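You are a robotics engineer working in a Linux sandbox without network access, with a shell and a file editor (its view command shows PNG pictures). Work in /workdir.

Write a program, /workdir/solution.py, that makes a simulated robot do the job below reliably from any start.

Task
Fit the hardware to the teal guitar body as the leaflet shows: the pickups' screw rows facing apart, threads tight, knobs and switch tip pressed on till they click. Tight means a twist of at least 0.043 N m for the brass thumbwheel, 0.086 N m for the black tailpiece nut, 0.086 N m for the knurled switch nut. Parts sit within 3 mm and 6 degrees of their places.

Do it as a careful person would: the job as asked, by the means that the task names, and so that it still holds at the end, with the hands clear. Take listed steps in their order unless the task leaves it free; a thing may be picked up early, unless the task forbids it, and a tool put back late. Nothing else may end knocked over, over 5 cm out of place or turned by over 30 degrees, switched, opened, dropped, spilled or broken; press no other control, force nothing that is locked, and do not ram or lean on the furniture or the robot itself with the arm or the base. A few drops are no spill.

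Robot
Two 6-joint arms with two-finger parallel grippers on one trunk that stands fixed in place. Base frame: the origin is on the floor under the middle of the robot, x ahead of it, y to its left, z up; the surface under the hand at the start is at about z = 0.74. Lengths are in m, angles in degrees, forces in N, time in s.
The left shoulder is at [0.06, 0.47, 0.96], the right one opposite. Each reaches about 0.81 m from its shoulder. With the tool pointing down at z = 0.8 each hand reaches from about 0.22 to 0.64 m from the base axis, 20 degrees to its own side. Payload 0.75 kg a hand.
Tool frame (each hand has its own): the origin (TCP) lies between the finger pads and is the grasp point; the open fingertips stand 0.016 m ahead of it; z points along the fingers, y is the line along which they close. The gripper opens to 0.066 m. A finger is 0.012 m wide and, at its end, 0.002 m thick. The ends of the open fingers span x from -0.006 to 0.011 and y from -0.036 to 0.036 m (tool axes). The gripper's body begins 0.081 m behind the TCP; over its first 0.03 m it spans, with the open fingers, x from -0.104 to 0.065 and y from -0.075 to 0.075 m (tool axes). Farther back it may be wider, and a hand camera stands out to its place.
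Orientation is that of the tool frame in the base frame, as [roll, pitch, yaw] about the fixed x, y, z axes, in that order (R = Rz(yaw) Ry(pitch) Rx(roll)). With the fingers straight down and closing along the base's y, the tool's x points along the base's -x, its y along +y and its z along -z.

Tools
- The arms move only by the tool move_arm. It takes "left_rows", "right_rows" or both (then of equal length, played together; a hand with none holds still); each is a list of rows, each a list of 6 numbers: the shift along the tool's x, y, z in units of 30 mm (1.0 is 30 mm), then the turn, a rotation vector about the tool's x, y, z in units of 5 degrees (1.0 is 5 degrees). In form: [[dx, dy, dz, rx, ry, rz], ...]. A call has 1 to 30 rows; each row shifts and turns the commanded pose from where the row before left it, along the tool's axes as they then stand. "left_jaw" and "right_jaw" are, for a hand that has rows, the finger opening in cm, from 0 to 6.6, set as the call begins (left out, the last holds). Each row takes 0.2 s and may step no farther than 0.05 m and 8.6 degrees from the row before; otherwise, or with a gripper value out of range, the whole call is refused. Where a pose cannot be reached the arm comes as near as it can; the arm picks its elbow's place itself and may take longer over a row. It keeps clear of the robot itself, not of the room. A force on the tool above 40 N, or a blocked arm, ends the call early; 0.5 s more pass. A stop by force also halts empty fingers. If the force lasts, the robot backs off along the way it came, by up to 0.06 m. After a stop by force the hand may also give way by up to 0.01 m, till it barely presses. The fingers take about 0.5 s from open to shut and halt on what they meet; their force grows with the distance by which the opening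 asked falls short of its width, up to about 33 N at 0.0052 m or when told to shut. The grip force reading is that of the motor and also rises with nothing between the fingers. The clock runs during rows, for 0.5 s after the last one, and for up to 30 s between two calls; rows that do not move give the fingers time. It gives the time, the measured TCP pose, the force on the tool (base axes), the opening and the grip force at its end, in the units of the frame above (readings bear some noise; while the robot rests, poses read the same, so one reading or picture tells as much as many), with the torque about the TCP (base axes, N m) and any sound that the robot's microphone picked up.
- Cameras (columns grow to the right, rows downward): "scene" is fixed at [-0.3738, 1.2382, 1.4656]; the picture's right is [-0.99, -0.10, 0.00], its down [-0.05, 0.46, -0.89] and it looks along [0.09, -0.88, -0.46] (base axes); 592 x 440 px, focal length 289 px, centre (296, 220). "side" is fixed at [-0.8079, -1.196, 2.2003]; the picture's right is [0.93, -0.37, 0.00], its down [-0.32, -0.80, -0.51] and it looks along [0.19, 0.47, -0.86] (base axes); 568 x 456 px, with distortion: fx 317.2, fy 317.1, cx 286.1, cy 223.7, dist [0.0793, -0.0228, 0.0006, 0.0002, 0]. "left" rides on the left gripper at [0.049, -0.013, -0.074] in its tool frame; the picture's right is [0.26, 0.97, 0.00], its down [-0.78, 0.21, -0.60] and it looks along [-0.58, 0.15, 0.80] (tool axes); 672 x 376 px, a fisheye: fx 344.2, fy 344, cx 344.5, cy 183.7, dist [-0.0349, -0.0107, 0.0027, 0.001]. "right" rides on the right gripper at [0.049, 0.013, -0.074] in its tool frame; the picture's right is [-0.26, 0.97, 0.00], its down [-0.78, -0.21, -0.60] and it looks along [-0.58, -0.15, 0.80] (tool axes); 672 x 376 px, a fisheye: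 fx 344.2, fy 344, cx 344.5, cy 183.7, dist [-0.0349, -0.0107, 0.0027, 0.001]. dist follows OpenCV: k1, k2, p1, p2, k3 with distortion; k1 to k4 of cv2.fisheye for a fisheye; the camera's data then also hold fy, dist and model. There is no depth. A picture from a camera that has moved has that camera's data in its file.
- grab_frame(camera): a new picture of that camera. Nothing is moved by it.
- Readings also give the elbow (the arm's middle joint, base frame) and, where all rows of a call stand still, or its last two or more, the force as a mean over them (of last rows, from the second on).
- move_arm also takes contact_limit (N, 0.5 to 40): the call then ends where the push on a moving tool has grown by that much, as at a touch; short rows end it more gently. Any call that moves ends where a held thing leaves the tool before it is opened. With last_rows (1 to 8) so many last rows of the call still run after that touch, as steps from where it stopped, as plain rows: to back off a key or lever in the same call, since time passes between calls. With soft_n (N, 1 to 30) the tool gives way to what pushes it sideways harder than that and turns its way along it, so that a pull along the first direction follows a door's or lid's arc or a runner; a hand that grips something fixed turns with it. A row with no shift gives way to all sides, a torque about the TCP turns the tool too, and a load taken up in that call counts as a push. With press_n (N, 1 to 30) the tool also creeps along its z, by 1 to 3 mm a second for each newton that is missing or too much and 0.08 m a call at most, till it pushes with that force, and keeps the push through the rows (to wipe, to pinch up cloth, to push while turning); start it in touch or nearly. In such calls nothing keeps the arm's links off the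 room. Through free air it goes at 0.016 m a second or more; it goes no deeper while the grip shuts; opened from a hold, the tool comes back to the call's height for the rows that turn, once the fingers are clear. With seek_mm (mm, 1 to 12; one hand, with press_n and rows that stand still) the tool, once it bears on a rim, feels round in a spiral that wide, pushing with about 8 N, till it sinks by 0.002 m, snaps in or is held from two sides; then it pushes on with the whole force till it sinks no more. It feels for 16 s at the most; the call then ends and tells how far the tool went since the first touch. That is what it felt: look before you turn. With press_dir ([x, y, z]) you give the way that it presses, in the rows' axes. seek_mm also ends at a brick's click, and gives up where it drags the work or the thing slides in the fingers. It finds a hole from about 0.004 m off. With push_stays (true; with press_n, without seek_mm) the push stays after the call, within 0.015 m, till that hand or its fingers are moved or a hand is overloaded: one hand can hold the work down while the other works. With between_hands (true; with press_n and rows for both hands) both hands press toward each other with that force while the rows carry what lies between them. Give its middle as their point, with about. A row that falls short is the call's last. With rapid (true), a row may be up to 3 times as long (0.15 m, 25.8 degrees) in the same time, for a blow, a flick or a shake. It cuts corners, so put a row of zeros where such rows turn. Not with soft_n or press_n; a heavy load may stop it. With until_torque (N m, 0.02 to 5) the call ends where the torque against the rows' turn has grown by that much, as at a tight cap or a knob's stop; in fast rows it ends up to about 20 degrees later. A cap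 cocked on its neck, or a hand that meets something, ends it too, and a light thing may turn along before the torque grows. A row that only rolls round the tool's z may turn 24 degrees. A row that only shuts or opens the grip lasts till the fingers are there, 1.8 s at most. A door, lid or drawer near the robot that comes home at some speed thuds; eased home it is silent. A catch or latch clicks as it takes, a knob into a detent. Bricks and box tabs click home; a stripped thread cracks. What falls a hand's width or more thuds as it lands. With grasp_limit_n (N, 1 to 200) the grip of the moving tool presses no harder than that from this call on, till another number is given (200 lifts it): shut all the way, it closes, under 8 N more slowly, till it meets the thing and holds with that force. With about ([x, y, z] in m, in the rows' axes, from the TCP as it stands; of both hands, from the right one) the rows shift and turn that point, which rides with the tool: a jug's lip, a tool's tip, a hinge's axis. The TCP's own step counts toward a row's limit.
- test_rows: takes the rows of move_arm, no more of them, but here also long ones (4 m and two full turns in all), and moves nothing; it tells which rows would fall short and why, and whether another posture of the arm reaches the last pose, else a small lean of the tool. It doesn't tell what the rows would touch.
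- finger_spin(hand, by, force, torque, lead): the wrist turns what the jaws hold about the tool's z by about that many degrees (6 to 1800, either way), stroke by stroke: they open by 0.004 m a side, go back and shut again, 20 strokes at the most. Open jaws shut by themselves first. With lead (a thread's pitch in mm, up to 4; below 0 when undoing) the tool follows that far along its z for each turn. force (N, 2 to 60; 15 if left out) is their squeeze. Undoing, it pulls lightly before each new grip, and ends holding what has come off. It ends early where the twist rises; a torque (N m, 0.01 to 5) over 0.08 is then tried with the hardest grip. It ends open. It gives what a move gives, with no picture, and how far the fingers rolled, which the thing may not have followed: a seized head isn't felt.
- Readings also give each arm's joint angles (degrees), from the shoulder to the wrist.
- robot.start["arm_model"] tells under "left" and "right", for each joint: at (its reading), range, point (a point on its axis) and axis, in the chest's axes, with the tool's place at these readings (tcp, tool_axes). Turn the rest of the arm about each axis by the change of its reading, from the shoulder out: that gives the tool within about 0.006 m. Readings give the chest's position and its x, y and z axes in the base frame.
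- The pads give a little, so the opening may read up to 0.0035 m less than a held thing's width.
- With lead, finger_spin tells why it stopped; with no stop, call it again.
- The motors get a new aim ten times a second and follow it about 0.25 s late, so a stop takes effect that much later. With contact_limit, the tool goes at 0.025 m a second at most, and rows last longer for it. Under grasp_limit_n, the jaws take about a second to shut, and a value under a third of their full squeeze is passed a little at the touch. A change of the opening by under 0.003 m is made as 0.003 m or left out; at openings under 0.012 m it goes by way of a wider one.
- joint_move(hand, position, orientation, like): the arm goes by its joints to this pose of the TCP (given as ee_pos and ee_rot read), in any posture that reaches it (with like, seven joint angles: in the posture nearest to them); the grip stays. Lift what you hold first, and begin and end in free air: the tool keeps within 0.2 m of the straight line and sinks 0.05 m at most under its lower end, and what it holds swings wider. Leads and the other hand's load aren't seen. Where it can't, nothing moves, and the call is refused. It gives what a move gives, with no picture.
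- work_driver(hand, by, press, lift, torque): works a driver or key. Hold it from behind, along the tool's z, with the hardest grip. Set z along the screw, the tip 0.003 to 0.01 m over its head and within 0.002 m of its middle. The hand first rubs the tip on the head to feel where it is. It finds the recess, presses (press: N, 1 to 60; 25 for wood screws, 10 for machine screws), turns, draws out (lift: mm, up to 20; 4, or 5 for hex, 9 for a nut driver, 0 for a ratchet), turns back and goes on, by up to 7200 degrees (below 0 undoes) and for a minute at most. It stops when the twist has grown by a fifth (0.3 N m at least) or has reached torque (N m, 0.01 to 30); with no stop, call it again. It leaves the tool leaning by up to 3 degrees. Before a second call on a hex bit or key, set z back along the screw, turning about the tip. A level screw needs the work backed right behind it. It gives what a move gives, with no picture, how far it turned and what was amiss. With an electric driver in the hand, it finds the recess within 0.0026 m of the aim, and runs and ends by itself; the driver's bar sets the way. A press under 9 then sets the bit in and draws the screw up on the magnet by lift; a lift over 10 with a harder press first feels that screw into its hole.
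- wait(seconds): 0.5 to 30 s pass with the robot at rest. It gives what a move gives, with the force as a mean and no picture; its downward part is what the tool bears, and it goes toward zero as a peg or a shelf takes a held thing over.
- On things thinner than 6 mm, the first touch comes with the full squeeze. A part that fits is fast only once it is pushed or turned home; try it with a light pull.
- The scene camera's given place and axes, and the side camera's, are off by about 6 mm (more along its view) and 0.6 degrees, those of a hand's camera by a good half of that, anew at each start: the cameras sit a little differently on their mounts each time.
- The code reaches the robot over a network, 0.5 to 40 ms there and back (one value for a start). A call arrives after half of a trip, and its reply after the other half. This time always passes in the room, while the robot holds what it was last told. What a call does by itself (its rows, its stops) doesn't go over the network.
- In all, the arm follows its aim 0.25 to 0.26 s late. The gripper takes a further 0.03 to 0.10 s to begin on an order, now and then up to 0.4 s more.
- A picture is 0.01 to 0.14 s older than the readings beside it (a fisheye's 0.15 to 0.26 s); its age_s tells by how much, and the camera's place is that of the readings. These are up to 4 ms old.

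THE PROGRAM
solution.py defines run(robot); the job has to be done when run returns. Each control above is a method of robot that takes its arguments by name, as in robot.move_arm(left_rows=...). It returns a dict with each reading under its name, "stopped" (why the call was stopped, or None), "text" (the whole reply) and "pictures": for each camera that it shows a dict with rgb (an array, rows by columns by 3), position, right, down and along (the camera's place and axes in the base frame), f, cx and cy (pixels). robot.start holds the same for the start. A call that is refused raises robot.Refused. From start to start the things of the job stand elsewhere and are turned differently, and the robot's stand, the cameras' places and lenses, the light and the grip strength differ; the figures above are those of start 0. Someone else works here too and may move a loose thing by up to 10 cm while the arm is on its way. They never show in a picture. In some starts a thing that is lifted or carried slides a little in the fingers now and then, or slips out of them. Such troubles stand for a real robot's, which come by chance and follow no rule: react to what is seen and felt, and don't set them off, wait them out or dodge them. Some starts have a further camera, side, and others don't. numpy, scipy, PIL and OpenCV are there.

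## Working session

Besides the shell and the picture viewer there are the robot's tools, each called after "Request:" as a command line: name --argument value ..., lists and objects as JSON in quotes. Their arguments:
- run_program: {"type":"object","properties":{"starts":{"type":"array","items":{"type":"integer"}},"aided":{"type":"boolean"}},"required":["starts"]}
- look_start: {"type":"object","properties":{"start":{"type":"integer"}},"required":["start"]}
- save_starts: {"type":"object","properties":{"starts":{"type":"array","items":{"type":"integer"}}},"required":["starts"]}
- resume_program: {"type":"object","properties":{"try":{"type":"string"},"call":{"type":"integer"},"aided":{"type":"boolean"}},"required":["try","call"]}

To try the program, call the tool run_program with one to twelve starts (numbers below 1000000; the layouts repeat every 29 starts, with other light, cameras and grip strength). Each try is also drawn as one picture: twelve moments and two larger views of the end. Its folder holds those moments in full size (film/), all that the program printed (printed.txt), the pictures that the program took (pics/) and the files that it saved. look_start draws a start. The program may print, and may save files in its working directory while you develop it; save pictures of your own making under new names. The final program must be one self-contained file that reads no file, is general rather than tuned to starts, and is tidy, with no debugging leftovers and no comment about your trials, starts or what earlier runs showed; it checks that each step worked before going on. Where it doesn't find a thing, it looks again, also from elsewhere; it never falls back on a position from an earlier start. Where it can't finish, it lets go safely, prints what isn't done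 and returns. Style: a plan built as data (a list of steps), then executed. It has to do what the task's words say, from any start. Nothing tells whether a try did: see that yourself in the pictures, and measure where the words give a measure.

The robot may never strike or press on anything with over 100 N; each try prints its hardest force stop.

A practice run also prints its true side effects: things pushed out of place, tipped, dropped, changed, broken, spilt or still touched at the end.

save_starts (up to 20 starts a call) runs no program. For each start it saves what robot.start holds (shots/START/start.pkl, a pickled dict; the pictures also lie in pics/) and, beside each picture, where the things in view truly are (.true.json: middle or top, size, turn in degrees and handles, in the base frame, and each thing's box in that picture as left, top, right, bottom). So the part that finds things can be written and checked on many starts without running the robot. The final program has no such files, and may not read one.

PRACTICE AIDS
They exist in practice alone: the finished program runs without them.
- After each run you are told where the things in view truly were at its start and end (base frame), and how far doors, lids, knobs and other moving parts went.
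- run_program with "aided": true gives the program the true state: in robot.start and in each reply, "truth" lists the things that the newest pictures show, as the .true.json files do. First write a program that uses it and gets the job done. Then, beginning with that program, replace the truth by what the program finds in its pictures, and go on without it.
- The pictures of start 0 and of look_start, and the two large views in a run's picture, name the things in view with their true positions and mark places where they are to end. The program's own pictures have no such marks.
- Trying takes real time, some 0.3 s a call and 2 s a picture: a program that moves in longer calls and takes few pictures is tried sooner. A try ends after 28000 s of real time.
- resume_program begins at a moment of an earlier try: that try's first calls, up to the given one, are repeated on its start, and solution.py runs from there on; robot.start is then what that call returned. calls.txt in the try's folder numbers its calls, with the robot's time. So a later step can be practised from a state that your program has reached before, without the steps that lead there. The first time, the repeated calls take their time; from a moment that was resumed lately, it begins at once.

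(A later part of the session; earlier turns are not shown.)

```bash
cd /workdir && cat dev/src/e_*.py dev/src/g_*.py
```

```text
# ---------------------------------------------------------------- the parts
# A part's frame lies in the middle of its underside; the fingers close along its x.

def softened(polygon, reach):
    share = np.linspace(0, 1, 5)[:, None]
    return np.vstack([b + reach * (unit(a - b) * (1 - share) ** 2 + unit(c - b) * share ** 2)
                      for a, b, c in zip(np.roll(polygon, 1, 0), polygon, np.roll(polygon, -1, 0))])


def bores(diameter, z, centres=((0, 0),)):
    return np.vstack([rim(disc(diameter) + centre, z, 1.2, hole=True) for centre in centres])


def underside(edges):
    return edges * [1, 1, 1, -1, -1, -1, 1, 1, -1]


def ears(diameter, distance, z):
    arc = rim(disc(diameter), z, 1.2)
    return np.vstack([carried(turn(z=angle) @ shift(y=distance), arc[arc[:, 1] > -3]) for angle in (0, 180)])


@dataclass(eq=False)
class Kind:
    name: str
    colour: str         # the look of the part as a whole
    features: list      # (look, edges) or (look, corners of a convex solid)
    solids: list        # convex solids that make up the part
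    width: float        # between the pads
    grip: float         # height of the fingertips over the underside
    period: float = 0   # turn after which it is the same again; 0 if it is round
    holds: tuple = (0,)     # where along y it may be held
    face: np.ndarray = None     # corners of what shows its colour from above, if not its first feature
    hollow: np.ndarray = None   # outline of a wide opening through it
    righted: tuple = None   # for a fallen part: its kind when it has been turned up once, and that kind's frame in this one
    credit: float = 1.0     # less where its edges would fit the standing part too
    pitch: float = 0.0      # of a row of like features along y

    def __post_init__(self):
        self.face = self.features[0][1][:, :3] if self.face is None else self.face

    def edges(self, where, picture):
        eye = picture.camera[:3, 3]
        shapes = [(look, carried(where, shape)) for look, shape in self.features]
        return [(look, outline_of(shape, eye, 0.008) if shape.shape[1] == 3 else shape[(unit(eye - shape[:, :3]) * shape[:, 6:]).sum(1) > 0.25])
                for look, shape in shapes]

    def fit(self, views, guess, doubt, spans, axes=None):
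        """Fits the part to views (picture, mask); a row of screws also matches when a step off, so the next steps are tried too."""
        views = [(*view, self.edges) for view in views]
        best = fit(views, guess, doubt, spans, axes)
        for step in (self.pitch, -self.pitch) if self.pitch else ():
            while (other := fit(views, best.pose @ shift(y=step), doubt, (5, 3, 2), axes)).evidence > best.evidence + 3:
                best = other
        return best

    @property
    def corners(self):
        return np.vstack(self.solids)

    @property
    def height(self):
        return self.corners[:, 2].max()

    @property
    def radius(self):
        return np.hypot(*self.corners[:, :2].T).max()


RAILS = 8.0     # the height of the strips of wood that the thin parts lie on
SCREWS = [(9.5, 10.4 * k) for k in np.arange(6) - 2.5]
SHAFTS = [(0, 38.0 * k) for k in np.arange(4) - 1.5]
GUARD_OUTLINE = softened(np.array([(-29.5, -63.9), (10.5, -54.4), (22.6, 6.3), (26.4, 56.8), (3.9, 57.4), (-29.5, 44.3)]), 6) + [3, 0]
GUARD_HOLES = [(-2.5, -39.1), (13.6, 36.5)]
SADDLES = np.vstack([rim(rounded(9.5, 8.6, 0.3, 1) + [0, 10.24 * k], 10.5, 2.6, hole=True) for k in np.arange(6) - 2.5])
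KNOB_SHAPE = lathe((19, 0), (19, 14), (17, 16.3), (12, 18.2), (3, 19))
TIP_SHAPE = lathe((9.9, 0), (11.4, 5), (11.4, 13.7), (6.6, 17.9))

PICKUP = Kind("pickup", "pale", [("pale", rim(rounded(37.6, 69.6, 3.2), 22.6, 2)), ("bright", bores(5.9, 23.5, SCREWS))],
              [prism(rounded(38, 70, 4), 0, 24)], 38, 15, 360, (0, -10, 10), pitch=10.4)
RING = Kind("pickup ring", "pale", [("bright", rim(rounded(49.4, 81.3, 4.2), 8, 2)), ("bright", rim(rounded(38.8, 70.8, 2), 8, 2, hole=True))],
            [prism(rounded(49.4, 81.3, 4.2), 0, 8)], 49.4, 2.5, 180, (0, -10, 10), hollow=rounded(38.8, 70.8, 2))
BRIDGE = Kind("bridge", "mixed", [("pale", ears(13.4, 37, 10.5)), ("bright", bores(5.1, 10.5, [(0, -37), (0, 37)])),
                                  ("bright", SADDLES[abs(SADDLES[:, 0]) > 2.5])],
              [prism(rounded(13.6, 87.6, 6.8), 0, 10.5), prism(rounded(6, 62, 1), 10, 14)], 12.6, 3, 180, (0, -10, 10), pitch=10.24)
TAILPIECE = Kind("tailpiece", "pale", [("pale", ears(18.4, 41, 7.5)), ("bright", bores(6.7, 7.5, [(0, -41), (0, 41)]))],
                 [prism(rounded(19, 101, 9.5), 0, 7.5), prism(rounded(17, 61, 1), 7, 14)], 16, 3, 180, (0, -10, 10))
PANEL = Kind("control panel", "pale", [("bright", rim(rounded(34, 158, 17, 12), 18, 3))]
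             + [("gold", lathe((5.8, 22), (5.8, 31), (4.8, 31.5)) + [*at, 0]) for at in SHAFTS],
             [prism(rounded(34, 158, 17), 15, 18), prism(rounded(22, 136, 11), 0, 15)]
             + [lathe((10, 18), (6, 31.5)) + [*at, 0] for at in SHAFTS], 34, 13, 180, (0, -19, 19, -38, 38))
JACK = Kind("output jack", "pale", [("pale", rim(disc(30), 16.3, 1.5)), ("pale", rim(disc(14.2), 25.5, 1.2)), ("bright", bores(6.1, 25.5))],
            [lathe((30, 14), (30, 16.3)), lathe((15, 0), (15, 25.5))], 30, 11)
WHEEL = Kind("thumbwheel", "gold", [("gold", lathe((20.4, 3.3), (20.4, 8))), ("any", rim(disc(20.6), 8, 1.5)), ("gold", bores(4.8, 8))],
             [lathe((21, 0), (21, 8))], 20.6, 2.5)
CAP_NUT = Kind("tailpiece nut", "black", [("black", lathe((17.8, 0), (17.8, 11.5), (13.5, 13.5)))], [lathe((18, 0), (18, 13.5))], 17.8, 5)
KNOB = Kind("knob", "pale", [("chrome", lathe((18.4, 14.5), (17, 16.3), (12, 18.2), (3, 19))), ("any", KNOB_SHAPE)], [KNOB_SHAPE], 19, 5,
            face=lathe((16.6, 14.5), (13, 17.6)))
GUARD = Kind("pickguard", "black", [("black", prism(GUARD_OUTLINE, 0, 3)), ("bright", bores(5.2, 3, GUARD_HOLES))],
             [prism(GUARD_OUTLINE, 0, 3)], 53, -1, 360, (14,))
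PLATE = Kind("switch plate", "pale", [("bright", rim(disc(33.7), 2, 1.5)), ("bright", bores(12.9, 2))], [lathe((34, 0), (34, 2))], 33.7, 0, hollow=disc(12.9))
SWITCH_NUT = Kind("switch nut", "pale", [("any", lathe((18.6, 0), (18.6, 7))), ("any", bores(12.2, 7))], [lathe((19, 0), (19, 7))], 18.6, 2,
                  face=lathe((18.2, 7)), hollow=disc(12.2))
TIP = Kind("switch tip", "gold", [("gold", TIP_SHAPE)], [TIP_SHAPE], 11.6, 7)
TOGGLE = Kind("switch", "pale", [("bare", lathe((11.6, 0), (11.6, 8.5), (9.6, 10.7)))], [lathe((12, 0), (12, 23))], 12, 0)
RAIL = Kind("rail", "bare", [], [prism(rounded(10, 90, 1), 0, RAILS)], 10, 0, 180, face=prism(rounded(10, 90, 1), 0, RAILS))
LEAFLET = Kind("leaflet", "pale", [("pale", rim(rounded(14, 422, 1) + [7, 0]))],
               [prism(rounded(200 - x, 428, 1, 1) + [96 + x / 2, 0], 0, 16 + 1.85 * x) for x in range(0, 150, 10)], 14, 0, 360)


def resting(frame, corners):
    return raised(frame, -apply(frame, corners)[:, 2].min())


def fallen(kind, frame, features, width, grip, period, righted, credit):
    shapes, solids = [(look, carried(frame, shape)) for look, shape in features], [apply(frame, solid) for solid in kind.solids]
    return Kind(kind.name, kind.colour, shapes, solids, width, grip, period, righted=righted, credit=credit)


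def toppled(kind, middle, tilts, features, credit=1.0):
    """The kinds of a round part as it stands and as it lies at some tilts; lying, it is held at the height middle of its axis."""
    kinds, last = [kind], np.eye(4)
    for angle in tilts:
        frame = resting(turn(x=angle) @ shift(z=-middle), kind.corners)
        grip = max(apply(frame, middle * UP)[2] - 4.7, 0.5)
        kinds.append(fallen(kind, frame, features, kind.width, grip, 360 * (angle < 180), (kinds[-1], frame @ inverse(last)), credit))
        last = frame
    return kinds


def rolled(kind, features):
    """The kinds of a long part as it stands and as it lies on its flank; it is righted by setting it on its edge, from where it tips back."""
    frame = resting(turn(y=90) @ shift(z=-kind.height / 2), kind.corners)
    on_edge = raised(resting(turn(y=40), kind.corners), 1.5)
    return [kind, fallen(kind, frame, features, kind.height, max(kind.width / 2 - 2, 6), 360, (kind, frame @ inverse(on_edge)), 0.7)]


ATTITUDES = {kinds[0]: kinds for kinds in (
    toppled(TIP, 9, (90,), [("gold", TIP_SHAPE), ("any", rim(disc(6.6), 17.9, 1.2)), ("any", underside(rim(disc(9.9), 0, 1.8)))]),
    toppled(KNOB, 8, (90,), [("any", KNOB_SHAPE), ("any", underside(rim(disc(18.6), 0, 2))), ("bright", underside(bores(5.5, 0)))]),
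    toppled(CAP_NUT, 8, (88,), CAP_NUT.features),
    toppled(JACK, 15.2, (65, 135, 180), [("any", JACK.solids[0]), ("any", underside(rim(disc(15), 0, 1.5))), ("any", rim(disc(14.2), 25.5, 1.5)),
                                         ("bright", bores(6.1, 25.5))], 0.65),
    rolled(BRIDGE, [("any", prism(rounded(12.6, 87, 5), 0, 10.5)), *(("gold", prism(rounded(5, 7.5, 1) + [0, 10.24 * k], 10.5, 14)) for k in np.arange(6) - 2.5)]),
    rolled(TAILPIECE, [("any", TAILPIECE.solids[0]), ("any", prism(rounded(16, 61, 1), 0, 14))]),
    rolled(PICKUP, [("any", prism(rounded(37.4, 69.4, 3.6), 0, 23.6)), ("bright", bores(5.9, 23.5, SCREWS))]),
)}


@dataclass(eq=False)
class Thing:
    kind: Kind
    pose: np.ndarray
    aboard: bool = False    # on the guitar body
    started: bool = False   # on its thread or shaft
    turned: float = 0.0     # how far it has been turned on its thread
    firm: int = 0           # in how many strokes running it has met the twist
    escapes: int = 0        # how often the fingers have lost it while turning it
    spins: bool = False     # it turns without getting tight
    clicked: bool = False
    fitted: bool = False
    sure: bool = False      # which way round it lies has been settled from several sides
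    held: np.ndarray = None     # its pose in the frame of the tool that holds it
    taken: np.ndarray = None    # the same when the fingers shut
    source: np.ndarray = None   # where it was last picked up, in the body's frame

    @property
    def solids(self):
        return [apply(self.pose, solid) for solid in self.kind.solids]


# ---------------------------------------------------------------- choosing grasps

PAD = np.array([(x, 0, FINGERTIP - back) for back in np.arange(0, 12.1, 0.5) for x in np.linspace(-1.4 - 0.37 * back, 8.3 + 0.21 * back, 12)])
FIXTURES = [apply(at, lathe((width, 0), (width, height)))
            for places, width, height in ((POSTS, 5, 22), (STUDS, 7, 18), (STANDOFFS, 11, 15), ([SWITCH], 13, 23)) for at in places]
PALM = np.array([(x, y, -77) for x in np.linspace(-98, 60, 10) for y in np.linspace(-68, 68, 9)])


@functools.cache
def finger_points(gap, backs=(0, 4, 9, 16, 26, 40)):
    """Points on the fingers, at some distances from their ends."""
    return np.array([(x, side * (gap / 2 + y), FINGERTIP - back) for back in backs for side in (-1, 1)
                     for x in np.linspace(-1.4 - 0.37 * back, 8.3 + 0.21 * back, 3) for y in (0, 2 + 0.43 * back)])


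class Relief:
    """The height of everything known on the table, cell by cell."""
    PITCH, CORNER, CELLS = 1.5, np.array([0, -800]), (700, 1070)

    def __init__(self, body, things):
        self.heights = np.full(self.CELLS, TABLE, np.float32)
        self.paint(apply(body, prism(BODY_OUTLINE, 0, 0)[:len(BODY_OUTLINE)]), TOP, convex=False)
        for index, mark in enumerate(LANDMARKS):
            self.paint(apply(body, mark[:, :3]), TOP - (0.01 if index < len(NARROW_OPENINGS) else 0.1))
        level = self.heights.copy()
        self.paint(apply(body, prism(ARM_REST, 0, 0)), TOP - 0.1)
        self.heights = np.minimum(self.heights, level)
        solids = [apply(body, solid) for solid in FIXTURES]
        solids += [solid for thing in things for solid in thing.solids]
        for solid in sorted(solids, key=lambda corners: corners[:, 2].max()):
            self.paint(solid, solid[:, 2].max())
        self.close = self.heights - 2.5 * (self.heights == TABLE).astype(np.float32)     # the fingertips may brush the table
        self.bulk = cv2.dilate(self.heights, cv2.getStructuringElement(cv2.MORPH_ELLIPSE, (13, 13)))
        self.flat = [ndimage.distance_transform_edt(abs(self.heights - TOP) < dip) * self.PITCH for dip in (0.005, 0.05)]

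    def paint(self, corners, height, convex=True):
        cells = np.round((corners[:, 1::-1] - self.CORNER[::-1]) / self.PITCH * 8).astype(np.int32)
        cv2.fillPoly(self.heights, [cv2.convexHull(cells) if convex else cells], float(height), shift=3)

    def cells(self, points):
        cells = np.clip(np.round((points[..., :2] - self.CORNER) / self.PITCH).astype(int), 0, np.array(self.CELLS) - 1)
        return cells[..., 0], cells[..., 1]

    def clearance(self, tools, gap, support=0.0):
        """For an array of tool poses, the least height of the hand over what lies under it; it may brush a support of the given height."""
        if tools.size > 32000:
            return np.concatenate([self.clearance(half, gap, support) for half in np.array_split(tools, 2)])
        least = np.inf
        for shape, heights in ((finger_points(gap), self.close), (np.vstack([finger_points(gap - 8, (54, 68, 82)), PALM]), self.bulk)):
            points = shape @ tools[..., :3, :3].swapaxes(-1, -2) + tools[..., None, :3, 3]
            least = np.minimum(least, (np.maximum(points[..., 2], support) - heights[self.cells(points)]).min(-1))
        return least

    def room(self, places, kind):
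        """For an array of part poses, how far the part stays from anything but the body's flat top; broad parts bridge narrow openings."""
        outline = np.vstack([kind.corners * [share, share, 0] for share in (1, 0.8, 0.6, 0.4, 0.2)])
        return self.flat[int(kind.width > 35)][self.cells(outline @ places[..., :3, :3].swapaxes(-1, -2) + places[..., None, :3, 3])].min(-1)


def pinch(kind, heading, lean, hold=0.0, axial=False):
    """The tool's pose in the frame of a part that it holds in the middle of its pads, or on its axis."""
    tool = tool_pose((0, 0, 0), heading, lean)
    heights = apply(tool, PAD)[:, 2]
    rise = kind.grip - heights.min()
    x, y, _ = apply(tool, PAD[heights + rise < min(kind.height, kind.grip + 10)].mean(0) * [not axial, 1, 1])
    return shift(-x, hold - y, rise) @ tool


@functools.cache
def grasps(kind, rough):
    """Ways to hold a part: the tool's pose before and after the fingers shut, and the cost.

    Rough ones meet the part askew, so that it squares up between the pads; they only serve to fetch it nearer.
    """
    leans = (0, 7, 14, 21, 28, 35, 42, 48) if rough or kind.righted else (0, 6, 12, 18, 23, 28, 34, 41)
    skews, lifts = np.array([-4, -3, -1.5, 0, 1.5, 3, 4]) * (10.5 if kind.width > 30 else 12), (0,)
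    if rough and not kind.period:
        leans, skews, lifts = leans + (39, 45, 50), (-5, 0, 5), (0, np.clip(kind.height - kind.grip - 5, 0, 4))
    askew = itertools.product(skews, (-18, -8, 0, 8, 18), lifts) if rough else [(0, 0, 0)]
    end = min(kind.corners[:, 1].max() - 11, 57)
    holds, ways = kind.holds + (-end, end) * (rough and kind.period == 180), []
    for heading, lean, hold, (skew, roll, lift) in itertools.product(
            (90, -90) if kind.period == 360 or kind.righted else (90,), sorted({*leans, *(-a for a in leans)}), holds, askew):
        slope = np.sin(np.radians(abs(roll)))
        rise = max(-kind.width / 2 * slope, (kind.width / 2 + 10) * slope + min(1 - kind.grip, 0))
        square = raised(pinch(kind, heading, lean, hold), rise + lift)
        met = shift(y=hold) @ turn(z=skew) @ shift(y=-hold) @ square @ shift(z=FINGERTIP) @ turn(x=roll) @ shift(z=-FINGERTIP)
        cost = ((hold - kind.holds[0]) / 20) ** 2 + abs(skew) / 8 + abs(roll) / 2 + lift + (kind.grip == 0) * (lean / 15) ** 2
        ways.append((met, square, cost))
    return [np.array(column) for column in zip(*ways)]


def alike(kind, place, arm):
    """All poses in which a part looks the same as in this one."""
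    if kind.period:
        return np.array([place @ turn(z=angle) for angle in np.arange(0, 360, kind.period)])
    start = bearing(place[:3, 3] - arm.shoulder) - bearing(place[:2, 0])
    return np.array([place @ turn(z=start + angle) for angle in range(0, 360, 15)])


def nearest_alike(kind, place, model):
    """Of the poses in which a part looks as at place, the one nearest to model."""
    angle = bearing((inverse(place) @ model)[:2, 0])
    return place @ turn(z=angle - wrap(angle, kind.period) if kind.period else angle)


def efforts(arm, relief, tools, gap, care=0):
    """The cost of each of an array of tool poses; care tells how much an easy posture and a good view matter."""
    cost = arm.effort(tools)
    able = np.isfinite(cost)
    cost[able] += np.where(relief.clearance(tools[able], gap) < -0.6, np.inf,
                           np.where(relief.clearance(tools[able], gap + 8) < -0.6, 1.5, 0))
    if care:
        sight = np.degrees(np.arccos(np.clip(-tools[..., 2, :3] @ unit(UP * 10 - arm.mount[:3, 3]), -1, 1)))
        cost = care * cost + (np.maximum(sight - 35, 0) / 16) ** 2
    return cost


@dataclass
class Leg:
    """One pick and carry."""
    cost: float
    arm: Arm = None
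    start: np.ndarray = None    # the part's pose, among those that look alike
    approach: np.ndarray = None     # the tool's pose in the part's frame before the fingers shut
    grasp: np.ndarray = None        # and after
    ends: np.ndarray = None     # poses at which it may be put
    extras: np.ndarray = None   # what each of them costs later on
    end: int = 0                # the best of them
    last: bool = True


class Target:
    """Places at which a part may be put, as it is or turned up once, and what each of them costs later on."""

    def __init__(self, arms, relief, kind, places, extras=0.0, care=0, righting=False):
        model, frame = kind.righted if righting else (kind, np.eye(4))
        self.ends = {arm: np.vstack([alike(model, place, arm) for place in places]) @ inverse(frame) for arm in arms}
        self.relief, self.kind, self.extras, self.care, self.known = relief, kind, extras, care, {}

    def later(self, arm):
        return np.repeat(self.extras, len(self.ends[arm]) // np.size(self.extras))

    def costs(self, arm, grasp):
        key = arm, grasp.tobytes()
            self.known[key] = efforts(arm, self.relief, self.ends[arm] @ grasp, self.kind.width + 5, self.care)
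        return self.known[key] + self.later(arm)

    def best_leg(self, start, rough=False):
        """The cheapest way to take the part here from a pose."""
        approaches, holds, costs = grasps(self.kind, rough)
        best = Leg(np.inf)
        for arm, ends in self.ends.items():
            starts = alike(self.kind, start, arm)
            first = efforts(arm, self.relief, starts[:, None] @ approaches, self.kind.width + 8 + 4 * rough) + costs
            for way in np.argsort(first.min(0))[:120]:
                if first[:, way].min() >= best.cost:
                    break
                total = first[:, way].min() + self.costs(arm, holds[way])
                if total.min() < best.cost:
                    best = Leg(total.min(), arm, starts[first[:, way].argmin()], approaches[way], holds[way], ends, self.later(arm), total.argmin())
        return best


def spare_places(relief, body, kind, vacant):
    """Poses where a part can be put down for a while: on the free, flat part of the body's top, or on vacant spots of the table."""
    turns = range(0, int(kind.period), 30) if kind.period else (0,)
    places = np.array([body @ shift(x, y) @ turn(z=angle) for x in range(-180, 181, 9) for y in range(-140, 101, 9) for angle in turns])
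    room = relief.room(places, kind)
    chosen = []
    for index in np.argsort(-np.minimum(room, 25) + 0.02 * places[:, 0, 3], kind="stable"):
        place = places[index]
        if room[index] < 7 or len(chosen) > 60:
            break
        if all(apart(place, other) > (45 if kind.period else 25) or place[:3, 0] @ other[:3, 0] < 0.99 for other in chosen):
            chosen.append(place)
    return chosen + [shift(*point) @ turn(z=angle) for point in vacant for angle in turns]


def route(arms, relief, body, thing, goal, care, vacant):
    """The next leg on a part's way to a goal: straight there, or to a spare place where it is taken anew."""
    kind = thing.kind
    if kind.righted:
        righted = kind.righted[0]
        places, onward = spare_places(relief, body, righted, vacant), 0.0
        if not righted.righted:
            final = Target(arms, relief, righted, [goal], care=care)
            onward = np.minimum([final.best_leg(place).cost for place in places], 30)
        target = Target(arms, relief, kind, places, onward, righting=True)
    else:
        target = Target(arms, relief, kind, [goal], care=care)
    direct = target.best_leg(thing.pose)
    stops = spare_places(relief, body, kind, vacant) if direct.cost > (16 if kind.righted else 5) else []
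    legs = [direct]
    if stops:
        relay = Target(arms, relief, kind, stops, np.array([target.best_leg(stop).cost for stop in stops]) + (8 if thing.aboard else 3))
        for hops, rough in ((1, False), (2, False), (1, True)):
            if hops > 1:
                relay.extras = np.minimum(relay.extras, [relay.best_leg(stop).cost + 8 for stop in stops])
            legs.append(replace(relay.best_leg(thing.pose, rough), last=False))
            if any(np.isfinite(leg.cost) for leg in legs):
                break
    return min(legs, key=lambda leg: leg.cost)
```

```bash
cd /workdir && cat dev/src/h_*.py dev/src/k_*.py
```

```text
# ---------------------------------------------------------------- the workshop

SIGHT = unit(np.array([-0.36, 0.0, 0.93]))    # in the tool's axes: the camera's clearest line of sight


def vantage(arm, point, distance, heading=0.0, lean=-8, roll=0.0):
    """A pose from which the arm's camera sees a point, leaning and standing back as far as its reach demands."""
    toward = bearing(np.array(point) - arm.shoulder)
    for extra, back in itertools.product(range(0, 41, 2), (0, 15, 30)):
        tool = shift(*point) @ turn(z=toward) @ turn(x=roll) @ turn(z=-toward) @ tool_pose((0, 0, 0), toward + heading, lean + extra, toward)
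        sight = turn(y=-back * extra / 60)[:3, :3] @ SIGHT
        tool = tool @ shift(*-(arm.mount[:3, 3] + distance * sight))
        tool = raised(tool, max(CRUISE + FINGERTIP - tool[2, 3], 0))
        if np.isfinite(arm.effort(tool)):
            return tool
    return None


class Workshop:
    """What is known about the bench, and the ways to look at it."""

    def __init__(self, robot, parts):
        self.robot, self.parts = robot, parts
        self.arms = [Arm(robot, name) for name in ("left", "right")]
        self.busy = self.arms[0]
        self.body = None
        self.things = []
        self.spots = []     # where on the table parts lay at first
        self.misses = []    # things that turned out not to be where they seemed
        self.drawn = 0.0    # how far the body's neck end has been drawn toward the robot

    def look(self, arm):
        picture = Picture(arm, self.robot.grab_frame(camera=arm.name)["pictures"][arm.name])
        keep(picture)  # dev
        return picture

    def take_turn(self, arm):
        """Gets the other arm out of the way."""
        self.arms[1 - self.arms.index(arm)].park()
        self.busy = arm

    def calibrate(self):
        """Looks at the guitar body from many postures, which tells where it lies and how each arm is out of true."""
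        body, sightings = shift(450, 20, TOP) @ turn(z=-90), []
        for arm in self.arms:
            self.take_turn(arm)
            arm.travel(vantage(arm, (400, -330 * arm.side, TABLE), 230), jaw=OPEN, rest=1)
            first = self.look(arm)
            red, green, blue = first.rgb.transpose(2, 0, 1) + 1
            wood = (red > 70) & (abs(blue / red - 0.57) < 0.1) & (abs(green / red - 0.78) < 0.07)
            arm.tint = WOOD / np.median(first.rgb[wood], axis=0)
            near, far = ((-70, -35), (40, 0)) if arm.side < 0 else ((55, -25), (-50, 0))
            views = [(near, 230, 0, 0, 0), (near, 160, 70, 0, 0), (near, 160, -70, 0, 0), (near, 160, 140 * arm.side, 0, 0),
                     (near, 170, 0, 0, 25), (near, 170, 0, 0, -25), (far, 160, 20, 25, 0), ((-60 * -arm.side - 20, -90), 160, -20 * arm.side, -12, 0)]
            pictures, known = [], len(sightings)
            for spot, *view in views:
                tool = vantage(arm, apply(body, [*spot, 0]), *view)
                if tool is None:
                    continue
                arm.move(tool, step=35, rest=1)
                picture = self.look(arm)
                pictures.append(picture)
                if len(pictures) == 1:
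                    measure_mount(arm, [first, picture])
                    picture.place()
                guess = body
                if not sightings:
                    guess = match_body(picture, body, 150, range(-24, 25, 3), (-12, 0, 12))
                elif len(sightings) < known + 3:
                    guess = match_body(picture, body, 36, range(-6, 7, 3), (-10, 0, 10))
                sighting = sight_body(picture, guess)
                if sighting:
                    sightings.append(sighting)
                    body = calibrate(sightings, body)
                log(arm.name, sighting is not None, offset(tool, arm.tool), arm.reply['t'])  # dev
            if len(sightings) < known + 4:
                raise Hopeless(f"the {arm.name} camera did not find the guitar body")
        log(body[:2, 3], bearing(body[:2, 0]), *[np.r_[a.zero, a.base] for a in self.arms], [a.tint for a in self.arms])  # dev
        self.body = body

    def survey(self, arm, spots, distance=230, aside=0):
        """Pictures of some spots on the table."""
        self.take_turn(arm)
        pictures = []
        for x, y in spots:
            tool = vantage(arm, (x, y, TABLE), distance, aside - 0.7 * bearing(np.array([x, y]) - arm.shoulder[:2]))
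            if tool is not None:
                arm.travel(tool, jaw=OPEN, rest=1)
                pictures.append(self.look(arm))
        return pictures

    def survey_bench(self, aside=0):
        x, y = self.body[:2, 3]
        left = [(x - 190, y + 70), (310, y + 210), (300, y + 340), (450, y + 320), (590, y + 320), (710, y + 310), (650, y + 190)]
        right = [(x - 190, y - 90), (300, y - 280), (310, y - 460), (460, y - 460), (610, y - 460), (710, y - 420),
                 (710, y - 300), (650, y - 190), (580, y - 310), (450, y - 310)]
        return self.survey(self.arms[1], right, aside=aside) + self.survey(self.arms[0], left, aside=aside)

    def relief(self, without=None):
        return Relief(self.body, [thing for thing in self.things if thing is not without and thing.held is None])

    def search(self, pictures, kind, level):
        """Parts of a kind, other than the known ones, that the pictures show on the table or on the body: (merit, thing)."""
        relief = self.relief()
        screens = self.screens(level) + [apply(self.body, solid) for solid in FIXTURES]
        centre, half = self.body[:2, 3], (180, 220)
        if level == TABLE:
            centre, half = (530, self.body[1, 3] - 60), (350, 520)
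            screens.append(apply(self.body, prism(BODY_OUTLINE, -40, 0)))
        views = [(picture, picture.screened(screens)) for picture in pictures]

        def free(spots):
            return (abs(relief.heights[relief.cells(spots)] - level) < 1) & (abs(spots[..., 1] - self.body[1, 3] + 70) < 505)

        found = []
        for score, place in likely_places(views, kind, np.r_[centre, level + (RAILS if kind is GUARD and level == TABLE else 0)], half, free):
            fitted = fit_lying(best_view(views, kind, place), kind, place)
            if free(fitted.pose[:2, 3]):
                thing = Thing(kind, raised(fitted.pose, max(place[2, 3] - fitted.pose[2, 3], 0)), level == TOP)
                misses = sum(miss.kind is kind and apart(miss.pose, thing.pose) < 15 for miss in self.misses)
                found.append((score * fitted.quality * kind.credit ** 0.5 * 0.7 ** misses, thing))
        return found

    def spot(self, pictures, attitudes, levels=(TABLE,), likely=()):
        """The parts in some attitudes that are not yet known, preferably near some likely points: (merit, thing), best first."""
        found = [(merit * (0.7 if likely and min(apart(thing.pose, place) for place in likely) > 130 else 1), thing)
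                 for kind in attitudes for level in levels for merit, thing in self.search(pictures, kind, level)]
        log('  spot', attitudes[0].name, *['%.2f%s' % (m, 'L' * attitudes.index(t.kind) + 'B' * t.aboard) for m, t in sorted(found, key=lambda entry: -entry[0])[:6]])  # dev
        return sorted(found, key=lambda entry: -entry[0])

    def note_leaflet(self, pictures):
        """Finds the leaflet's stand behind the body, so that the hands keep off it; looks from other sides if it does not show."""
        behind = np.array([700, self.body[1, 3], TABLE])
        for aside in (0, 50, -50):
            pictures = pictures + (self.look_at(behind, aside) if aside else [])
            views = [(picture, picture.screened([apply(self.body, prism(BODY_OUTLINE, -40, 0))])) for picture in pictures]
            if places := likely_places(views, LEAFLET, behind, (90, 220), angles=np.arange(-10, 10.1, 1), count=1):
                return self.things.append(Thing(LEAFLET, places[0][1]))

    def take_stock(self, aside=0):
        """Surveys the bench and lists anew the parts that lie on it, the largest first; returns the pictures."""
        pictures = self.survey_bench(aside)
        self.things = [thing for thing in self.things if thing.aboard or thing.kind in (LEAFLET, RAIL)]
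        if not self.loose(LEAFLET):
            self.note_leaflet(pictures)
        for kind in sorted(dict.fromkeys(self.parts), key=lambda kind: (kind is KNOB, -kind.radius)):
            missing = self.parts.count(kind) - sum(thing.kind.name == kind.name for thing in self.things)
            if missing:
                found = self.spot(pictures, ATTITUDES[TIP] if kind is TIP else [kind])
                self.things += [thing for merit, thing in found[:missing] if merit > 0.3]
        self.spots = self.spots or [np.r_[thing.pose[:2, 3], TABLE] for thing in self.things if thing.kind is not LEAFLET and thing.kind.height > 4]
        return pictures

    def loose(self, kind):
        """The nearest known part of a kind that is not yet fitted, if there is one."""
        things = [thing for thing in self.things if thing.kind.name == kind.name and not thing.fitted]
        return min(things, key=lambda thing: thing.pose[0, 3], default=None)

    def vacant(self, thing):
        """The spots on the table that are now free for a small part."""
        others = np.vstack([solid for other in self.things if other is not thing for solid in other.solids])
        return [spot for spot in self.spots if thing.kind.radius < 20 and np.hypot(*(others - spot)[:, :2].T).min() > 40]

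    def nearer_arm(self, point):
        return min(self.arms, key=lambda arm: np.linalg.norm(point - arm.shoulder))

    def look_at(self, point, aside, distance=230):
        """A picture from above of a point and what is around it."""
        pictures = self.survey(self.nearer_arm(point), [point[:2]], distance + np.clip(point[2] - TABLE, 0, 47), aside)
        for picture in pictures:
            self.locate_body(picture, point)
        return pictures

    def identify(self, thing, kinds, least):
        """Looks at a part that may have fallen over from several sides; tells whether it is there in one of some attitudes."""
        point = np.r_[np.vstack(thing.solids).mean(0)[:2], TOP if thing.aboard else TABLE]
        pictures = [picture for aside in (0, 90, -90, 150) for picture in self.look_at(point, aside, 150)]
        if len(pictures) > 1:
            screens = self.screens(point[2] + 4, thing)
            merit, kind, place = fit_attitude([(picture, picture.screened(screens)) for picture in pictures], kinds, point)
            log('  identify', kind.name, kinds.index(kind), '%.2f' % merit, place[:3, 3], bearing(place[:2, 0]), [p.n for p in pictures])  # dev
            if merit < least:
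                self.misses.append(thing)
                return False
            thing.kind, thing.pose, thing.sure = kind, place, kind.righted is not None
        return True

    def confirm(self, candidates, kinds, least):
        """The best of some candidates (merit, thing) that bears a closer look; those tried are struck off the list."""
        for _ in range(3):
            merit, thing = max(candidates, key=lambda entry: entry[0], default=(0, None))
            if merit < least:
                break
            candidates[:] = [entry for entry in candidates if apart(entry[1].pose, thing.pose) > 15]
            if len(kinds) == 1 or self.identify(thing, kinds, max(0.3, 0.74 - merit)):
                self.things.append(thing)
                return thing
        return None

    def find(self, kind, likely=()):
        """Looks for one more part of a kind: around some likely places, over the body, and then all over the bench from several sides."""
        kinds, pictures, candidates = ATTITUDES.get(kind, [kind]), [], []
        corners = [self.body @ shift(x, y) for x in (-110, 90) for y in (-60, 60)]
        for aside, place in [*itertools.product((0, 70, -70), likely), *itertools.product((0,), corners)]:
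            pictures += self.look_at(place[:3, 3], aside)
            candidates += self.spot(pictures, kinds, (TABLE, TOP), likely)[:2] if pictures else []
            if thing := self.confirm(candidates, kinds, 0.38):
                return thing
        if thing := len(kinds) > 1 and self.confirm(candidates, kinds, 0.25):
            return thing
        for aside in (0, 50, -50):
            bench = self.take_stock(aside)
            if thing := self.loose(kind) or self.confirm(self.spot(pictures + bench, kinds, (TABLE, TOP), likely), kinds, 0.2):
                return thing
        raise Hopeless(f"a {kind.name} is nowhere to be seen")

    def screens(self, level, without=None):
        """The solids of the known things that reach above a level."""
        return [solid for thing in self.things if thing is not without for solid in thing.solids if solid[:, 2].max() > level]

    def view_of(self, picture, thing):
        lowest = min(apply(thing.pose, shape[:, :3])[:, 2].max() for _, shape in thing.kind.features)
        return picture, picture.screened(self.screens(lowest + 0.5, thing))

    def mounted(self, kinds):
        """The parts of some kinds that are fixed to the body."""
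        things = [thing for thing in self.things if thing.fitted] + [Thing(TOGGLE, self.body @ SWITCH)]
        return [thing for thing in things if thing.kind in kinds]

    def landmarks(self, picture, kinds):
        """Views of the mounted parts of some kinds, as features of the body."""
        def edges_of(thing):
            seat = inverse(self.body) @ thing.pose
            return lambda body, _: thing.kind.edges(body @ seat, picture)
        return [(*self.view_of(picture, thing), edges_of(thing)) for thing in self.mounted(kinds)]

    def locate_body(self, picture, focus, hosts=()):
        """Brings the body's pose up to date, most exactly at a point on it; some mounted parts may have the last word."""
        views = [(picture, picture.screened(self.screens(TOP), 4), body_edges), *self.landmarks(picture, (RING, TAILPIECE, CAP_NUT, PANEL, PLATE))]
        found = fit(views, self.body, (2, 2, 0.8, 0.15, 0.15, 0.6), (10, 6, 4, 3, 2))
        for guess in (lambda: self.body, lambda: match_body(picture, self.body, 105, range(-18, 19, 3))):
            if found.quality < 0.6 and found.seen > 25:
                wider = fit(views, guess(), (8, 8, 0.8, 0.15, 0.15, 3), (30, 22, 14, 10, 6, 4, 3, 2))
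                found = wider if wider.matched > found.matched + 15 and wider.quality > 0.55 else found
        log('    body', offset(self.body, found.pose), found.matched, found.seen)  # dev
        for host in hosts:
            spans, doubt = {PANEL: ((8, 5, 3, 2), 0.8), SWITCH_NUT: ((3, 2), 0.2)}.get(host, ((20, 14, 8, 5, 3, 2), 1))
            refined = fit(self.landmarks(picture, (host,)), found.pose if found.sound else self.body,
                          doubt * np.array([2, 2, 1, 0.18, 0.18, 0.5]), spans)
            found = refined if refined.sound else found
            log('    host', offset(self.body @ shift(*apply(inverse(self.body), focus)), refined.pose @ shift(*apply(inverse(self.body), focus))), refined.matched, refined.seen)  # dev
        if not found.sound:
            return False
        point, level = apply(inverse(self.body), focus), turn(z=bearing(found.pose[:2, 0]))
        x, y, z = apply(found.pose, point) - apply(level, point)
        picture.arm.base[2] += TOP - z
        picture.place()
        self.move_body(shift(x, y, TOP) @ level)
        return True

    def move_body(self, body):
        for thing in self.things:
            if thing.aboard and thing.held is None:
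                thing.pose = body @ inverse(self.body) @ thing.pose
        self.body = body


# ---------------------------------------------------------------- the plan

@dataclass
class Step:
    title: str
    kind: Kind
    seat: np.ndarray        # where the part ends, in the frame of the body or of its first host
    entry: float            # height over the seat at which it starts to enter
    floor: float = 0.0      # height over the seat at which the fingers let go of it or start to press
    torque: float = 0.0     # the twist that counts as tight, N m
    thread: float = 2160.0  # about how far it turns until then
    push: bool = False      # to be pressed on until it clicks
    springs: bool = False   # it jumps off if let go before the click, so it is pressed while held
    hosts: tuple = ()       # the mounted parts that show where it goes, the plainest first
    peek: bool = False      # it would hide its host from the camera, so it is first held beside it
    draw: bool = False      # the body is first swung nearer, if the seat is far

    @property
    def care(self):
        return 6 if self.torque else 2.5 if self.push else 1.5

    @property
    def low(self):
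        """The height over the seat under which the part has surely gone in."""
        return self.floor + (2.5 if self.push else 4)


PLAN = [
    Step("bridge pickup", PICKUP, CAVITIES[0] @ turn(z=180) @ shift(z=-12), 12),
    Step("neck pickup", PICKUP, CAVITIES[1] @ shift(z=-12), 12),
    *(Step(f"pickup ring {n}", RING, at, 12) for n, at in enumerate(CAVITIES, 1)),
    *(Step(f"thumbwheel {n}", WHEEL, at @ shift(z=1.8), 19.5, 5.2, torque=0.043) for n, at in enumerate(POSTS, 1)),
    Step("bridge", BRIDGE, shift(-58, 0, 9.8), 12.5),
    Step("tailpiece", TAILPIECE, shift(-108, 0, 1.5), 17),
    *(Step(f"tailpiece nut {n}", CAP_NUT, at @ shift(z=9), 9, 6, torque=0.086) for n, at in enumerate(STUDS, 1)),
    Step("output jack", JACK, JACK_HOLE @ shift(z=-14), 14, 4),
    Step("control panel", PANEL, SLOT @ turn(z=90) @ shift(z=-15.5), 15.5, 3),
    *(Step(f"knob {n}", KNOB, shift(*at, 21), 10, 3, push=True, hosts=(PANEL,)) for n, at in enumerate(SHAFTS, 1)),
    Step("pickguard", GUARD, shift(93.6, -80.3, 6.7) @ turn(z=-90), 8.5),
    Step("switch plate", PLATE, shift(), 10.5, 3, hosts=(TOGGLE,), peek=True, draw=True),
    Step("switch nut", SWITCH_NUT, shift(z=2), 8.7, 6, torque=0.086, hosts=(PLATE,)),
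    Step("switch tip", TIP, shift(z=15), 8, 3, push=True, springs=True, hosts=(PLATE, SWITCH_NUT)),
]


def run(robot):
    fitter, remaining = Fitter(robot, [step.kind for step in PLAN]), list(PLAN)
    try:
        fitter.calibrate()
        fitter.take_stock()
        while remaining:
            fitter.carry_out(remaining[0])
            remaining.pop(0)
    except Exception as reason:
        print(f"Stopped: {reason}.")
    with contextlib.suppress(*MISHAPS):
        fitter.free_hand()
        fitter.busy.park()
    print("Not done: " + ", ".join(step.title for step in remaining) if remaining else "All the hardware is fitted.")
```

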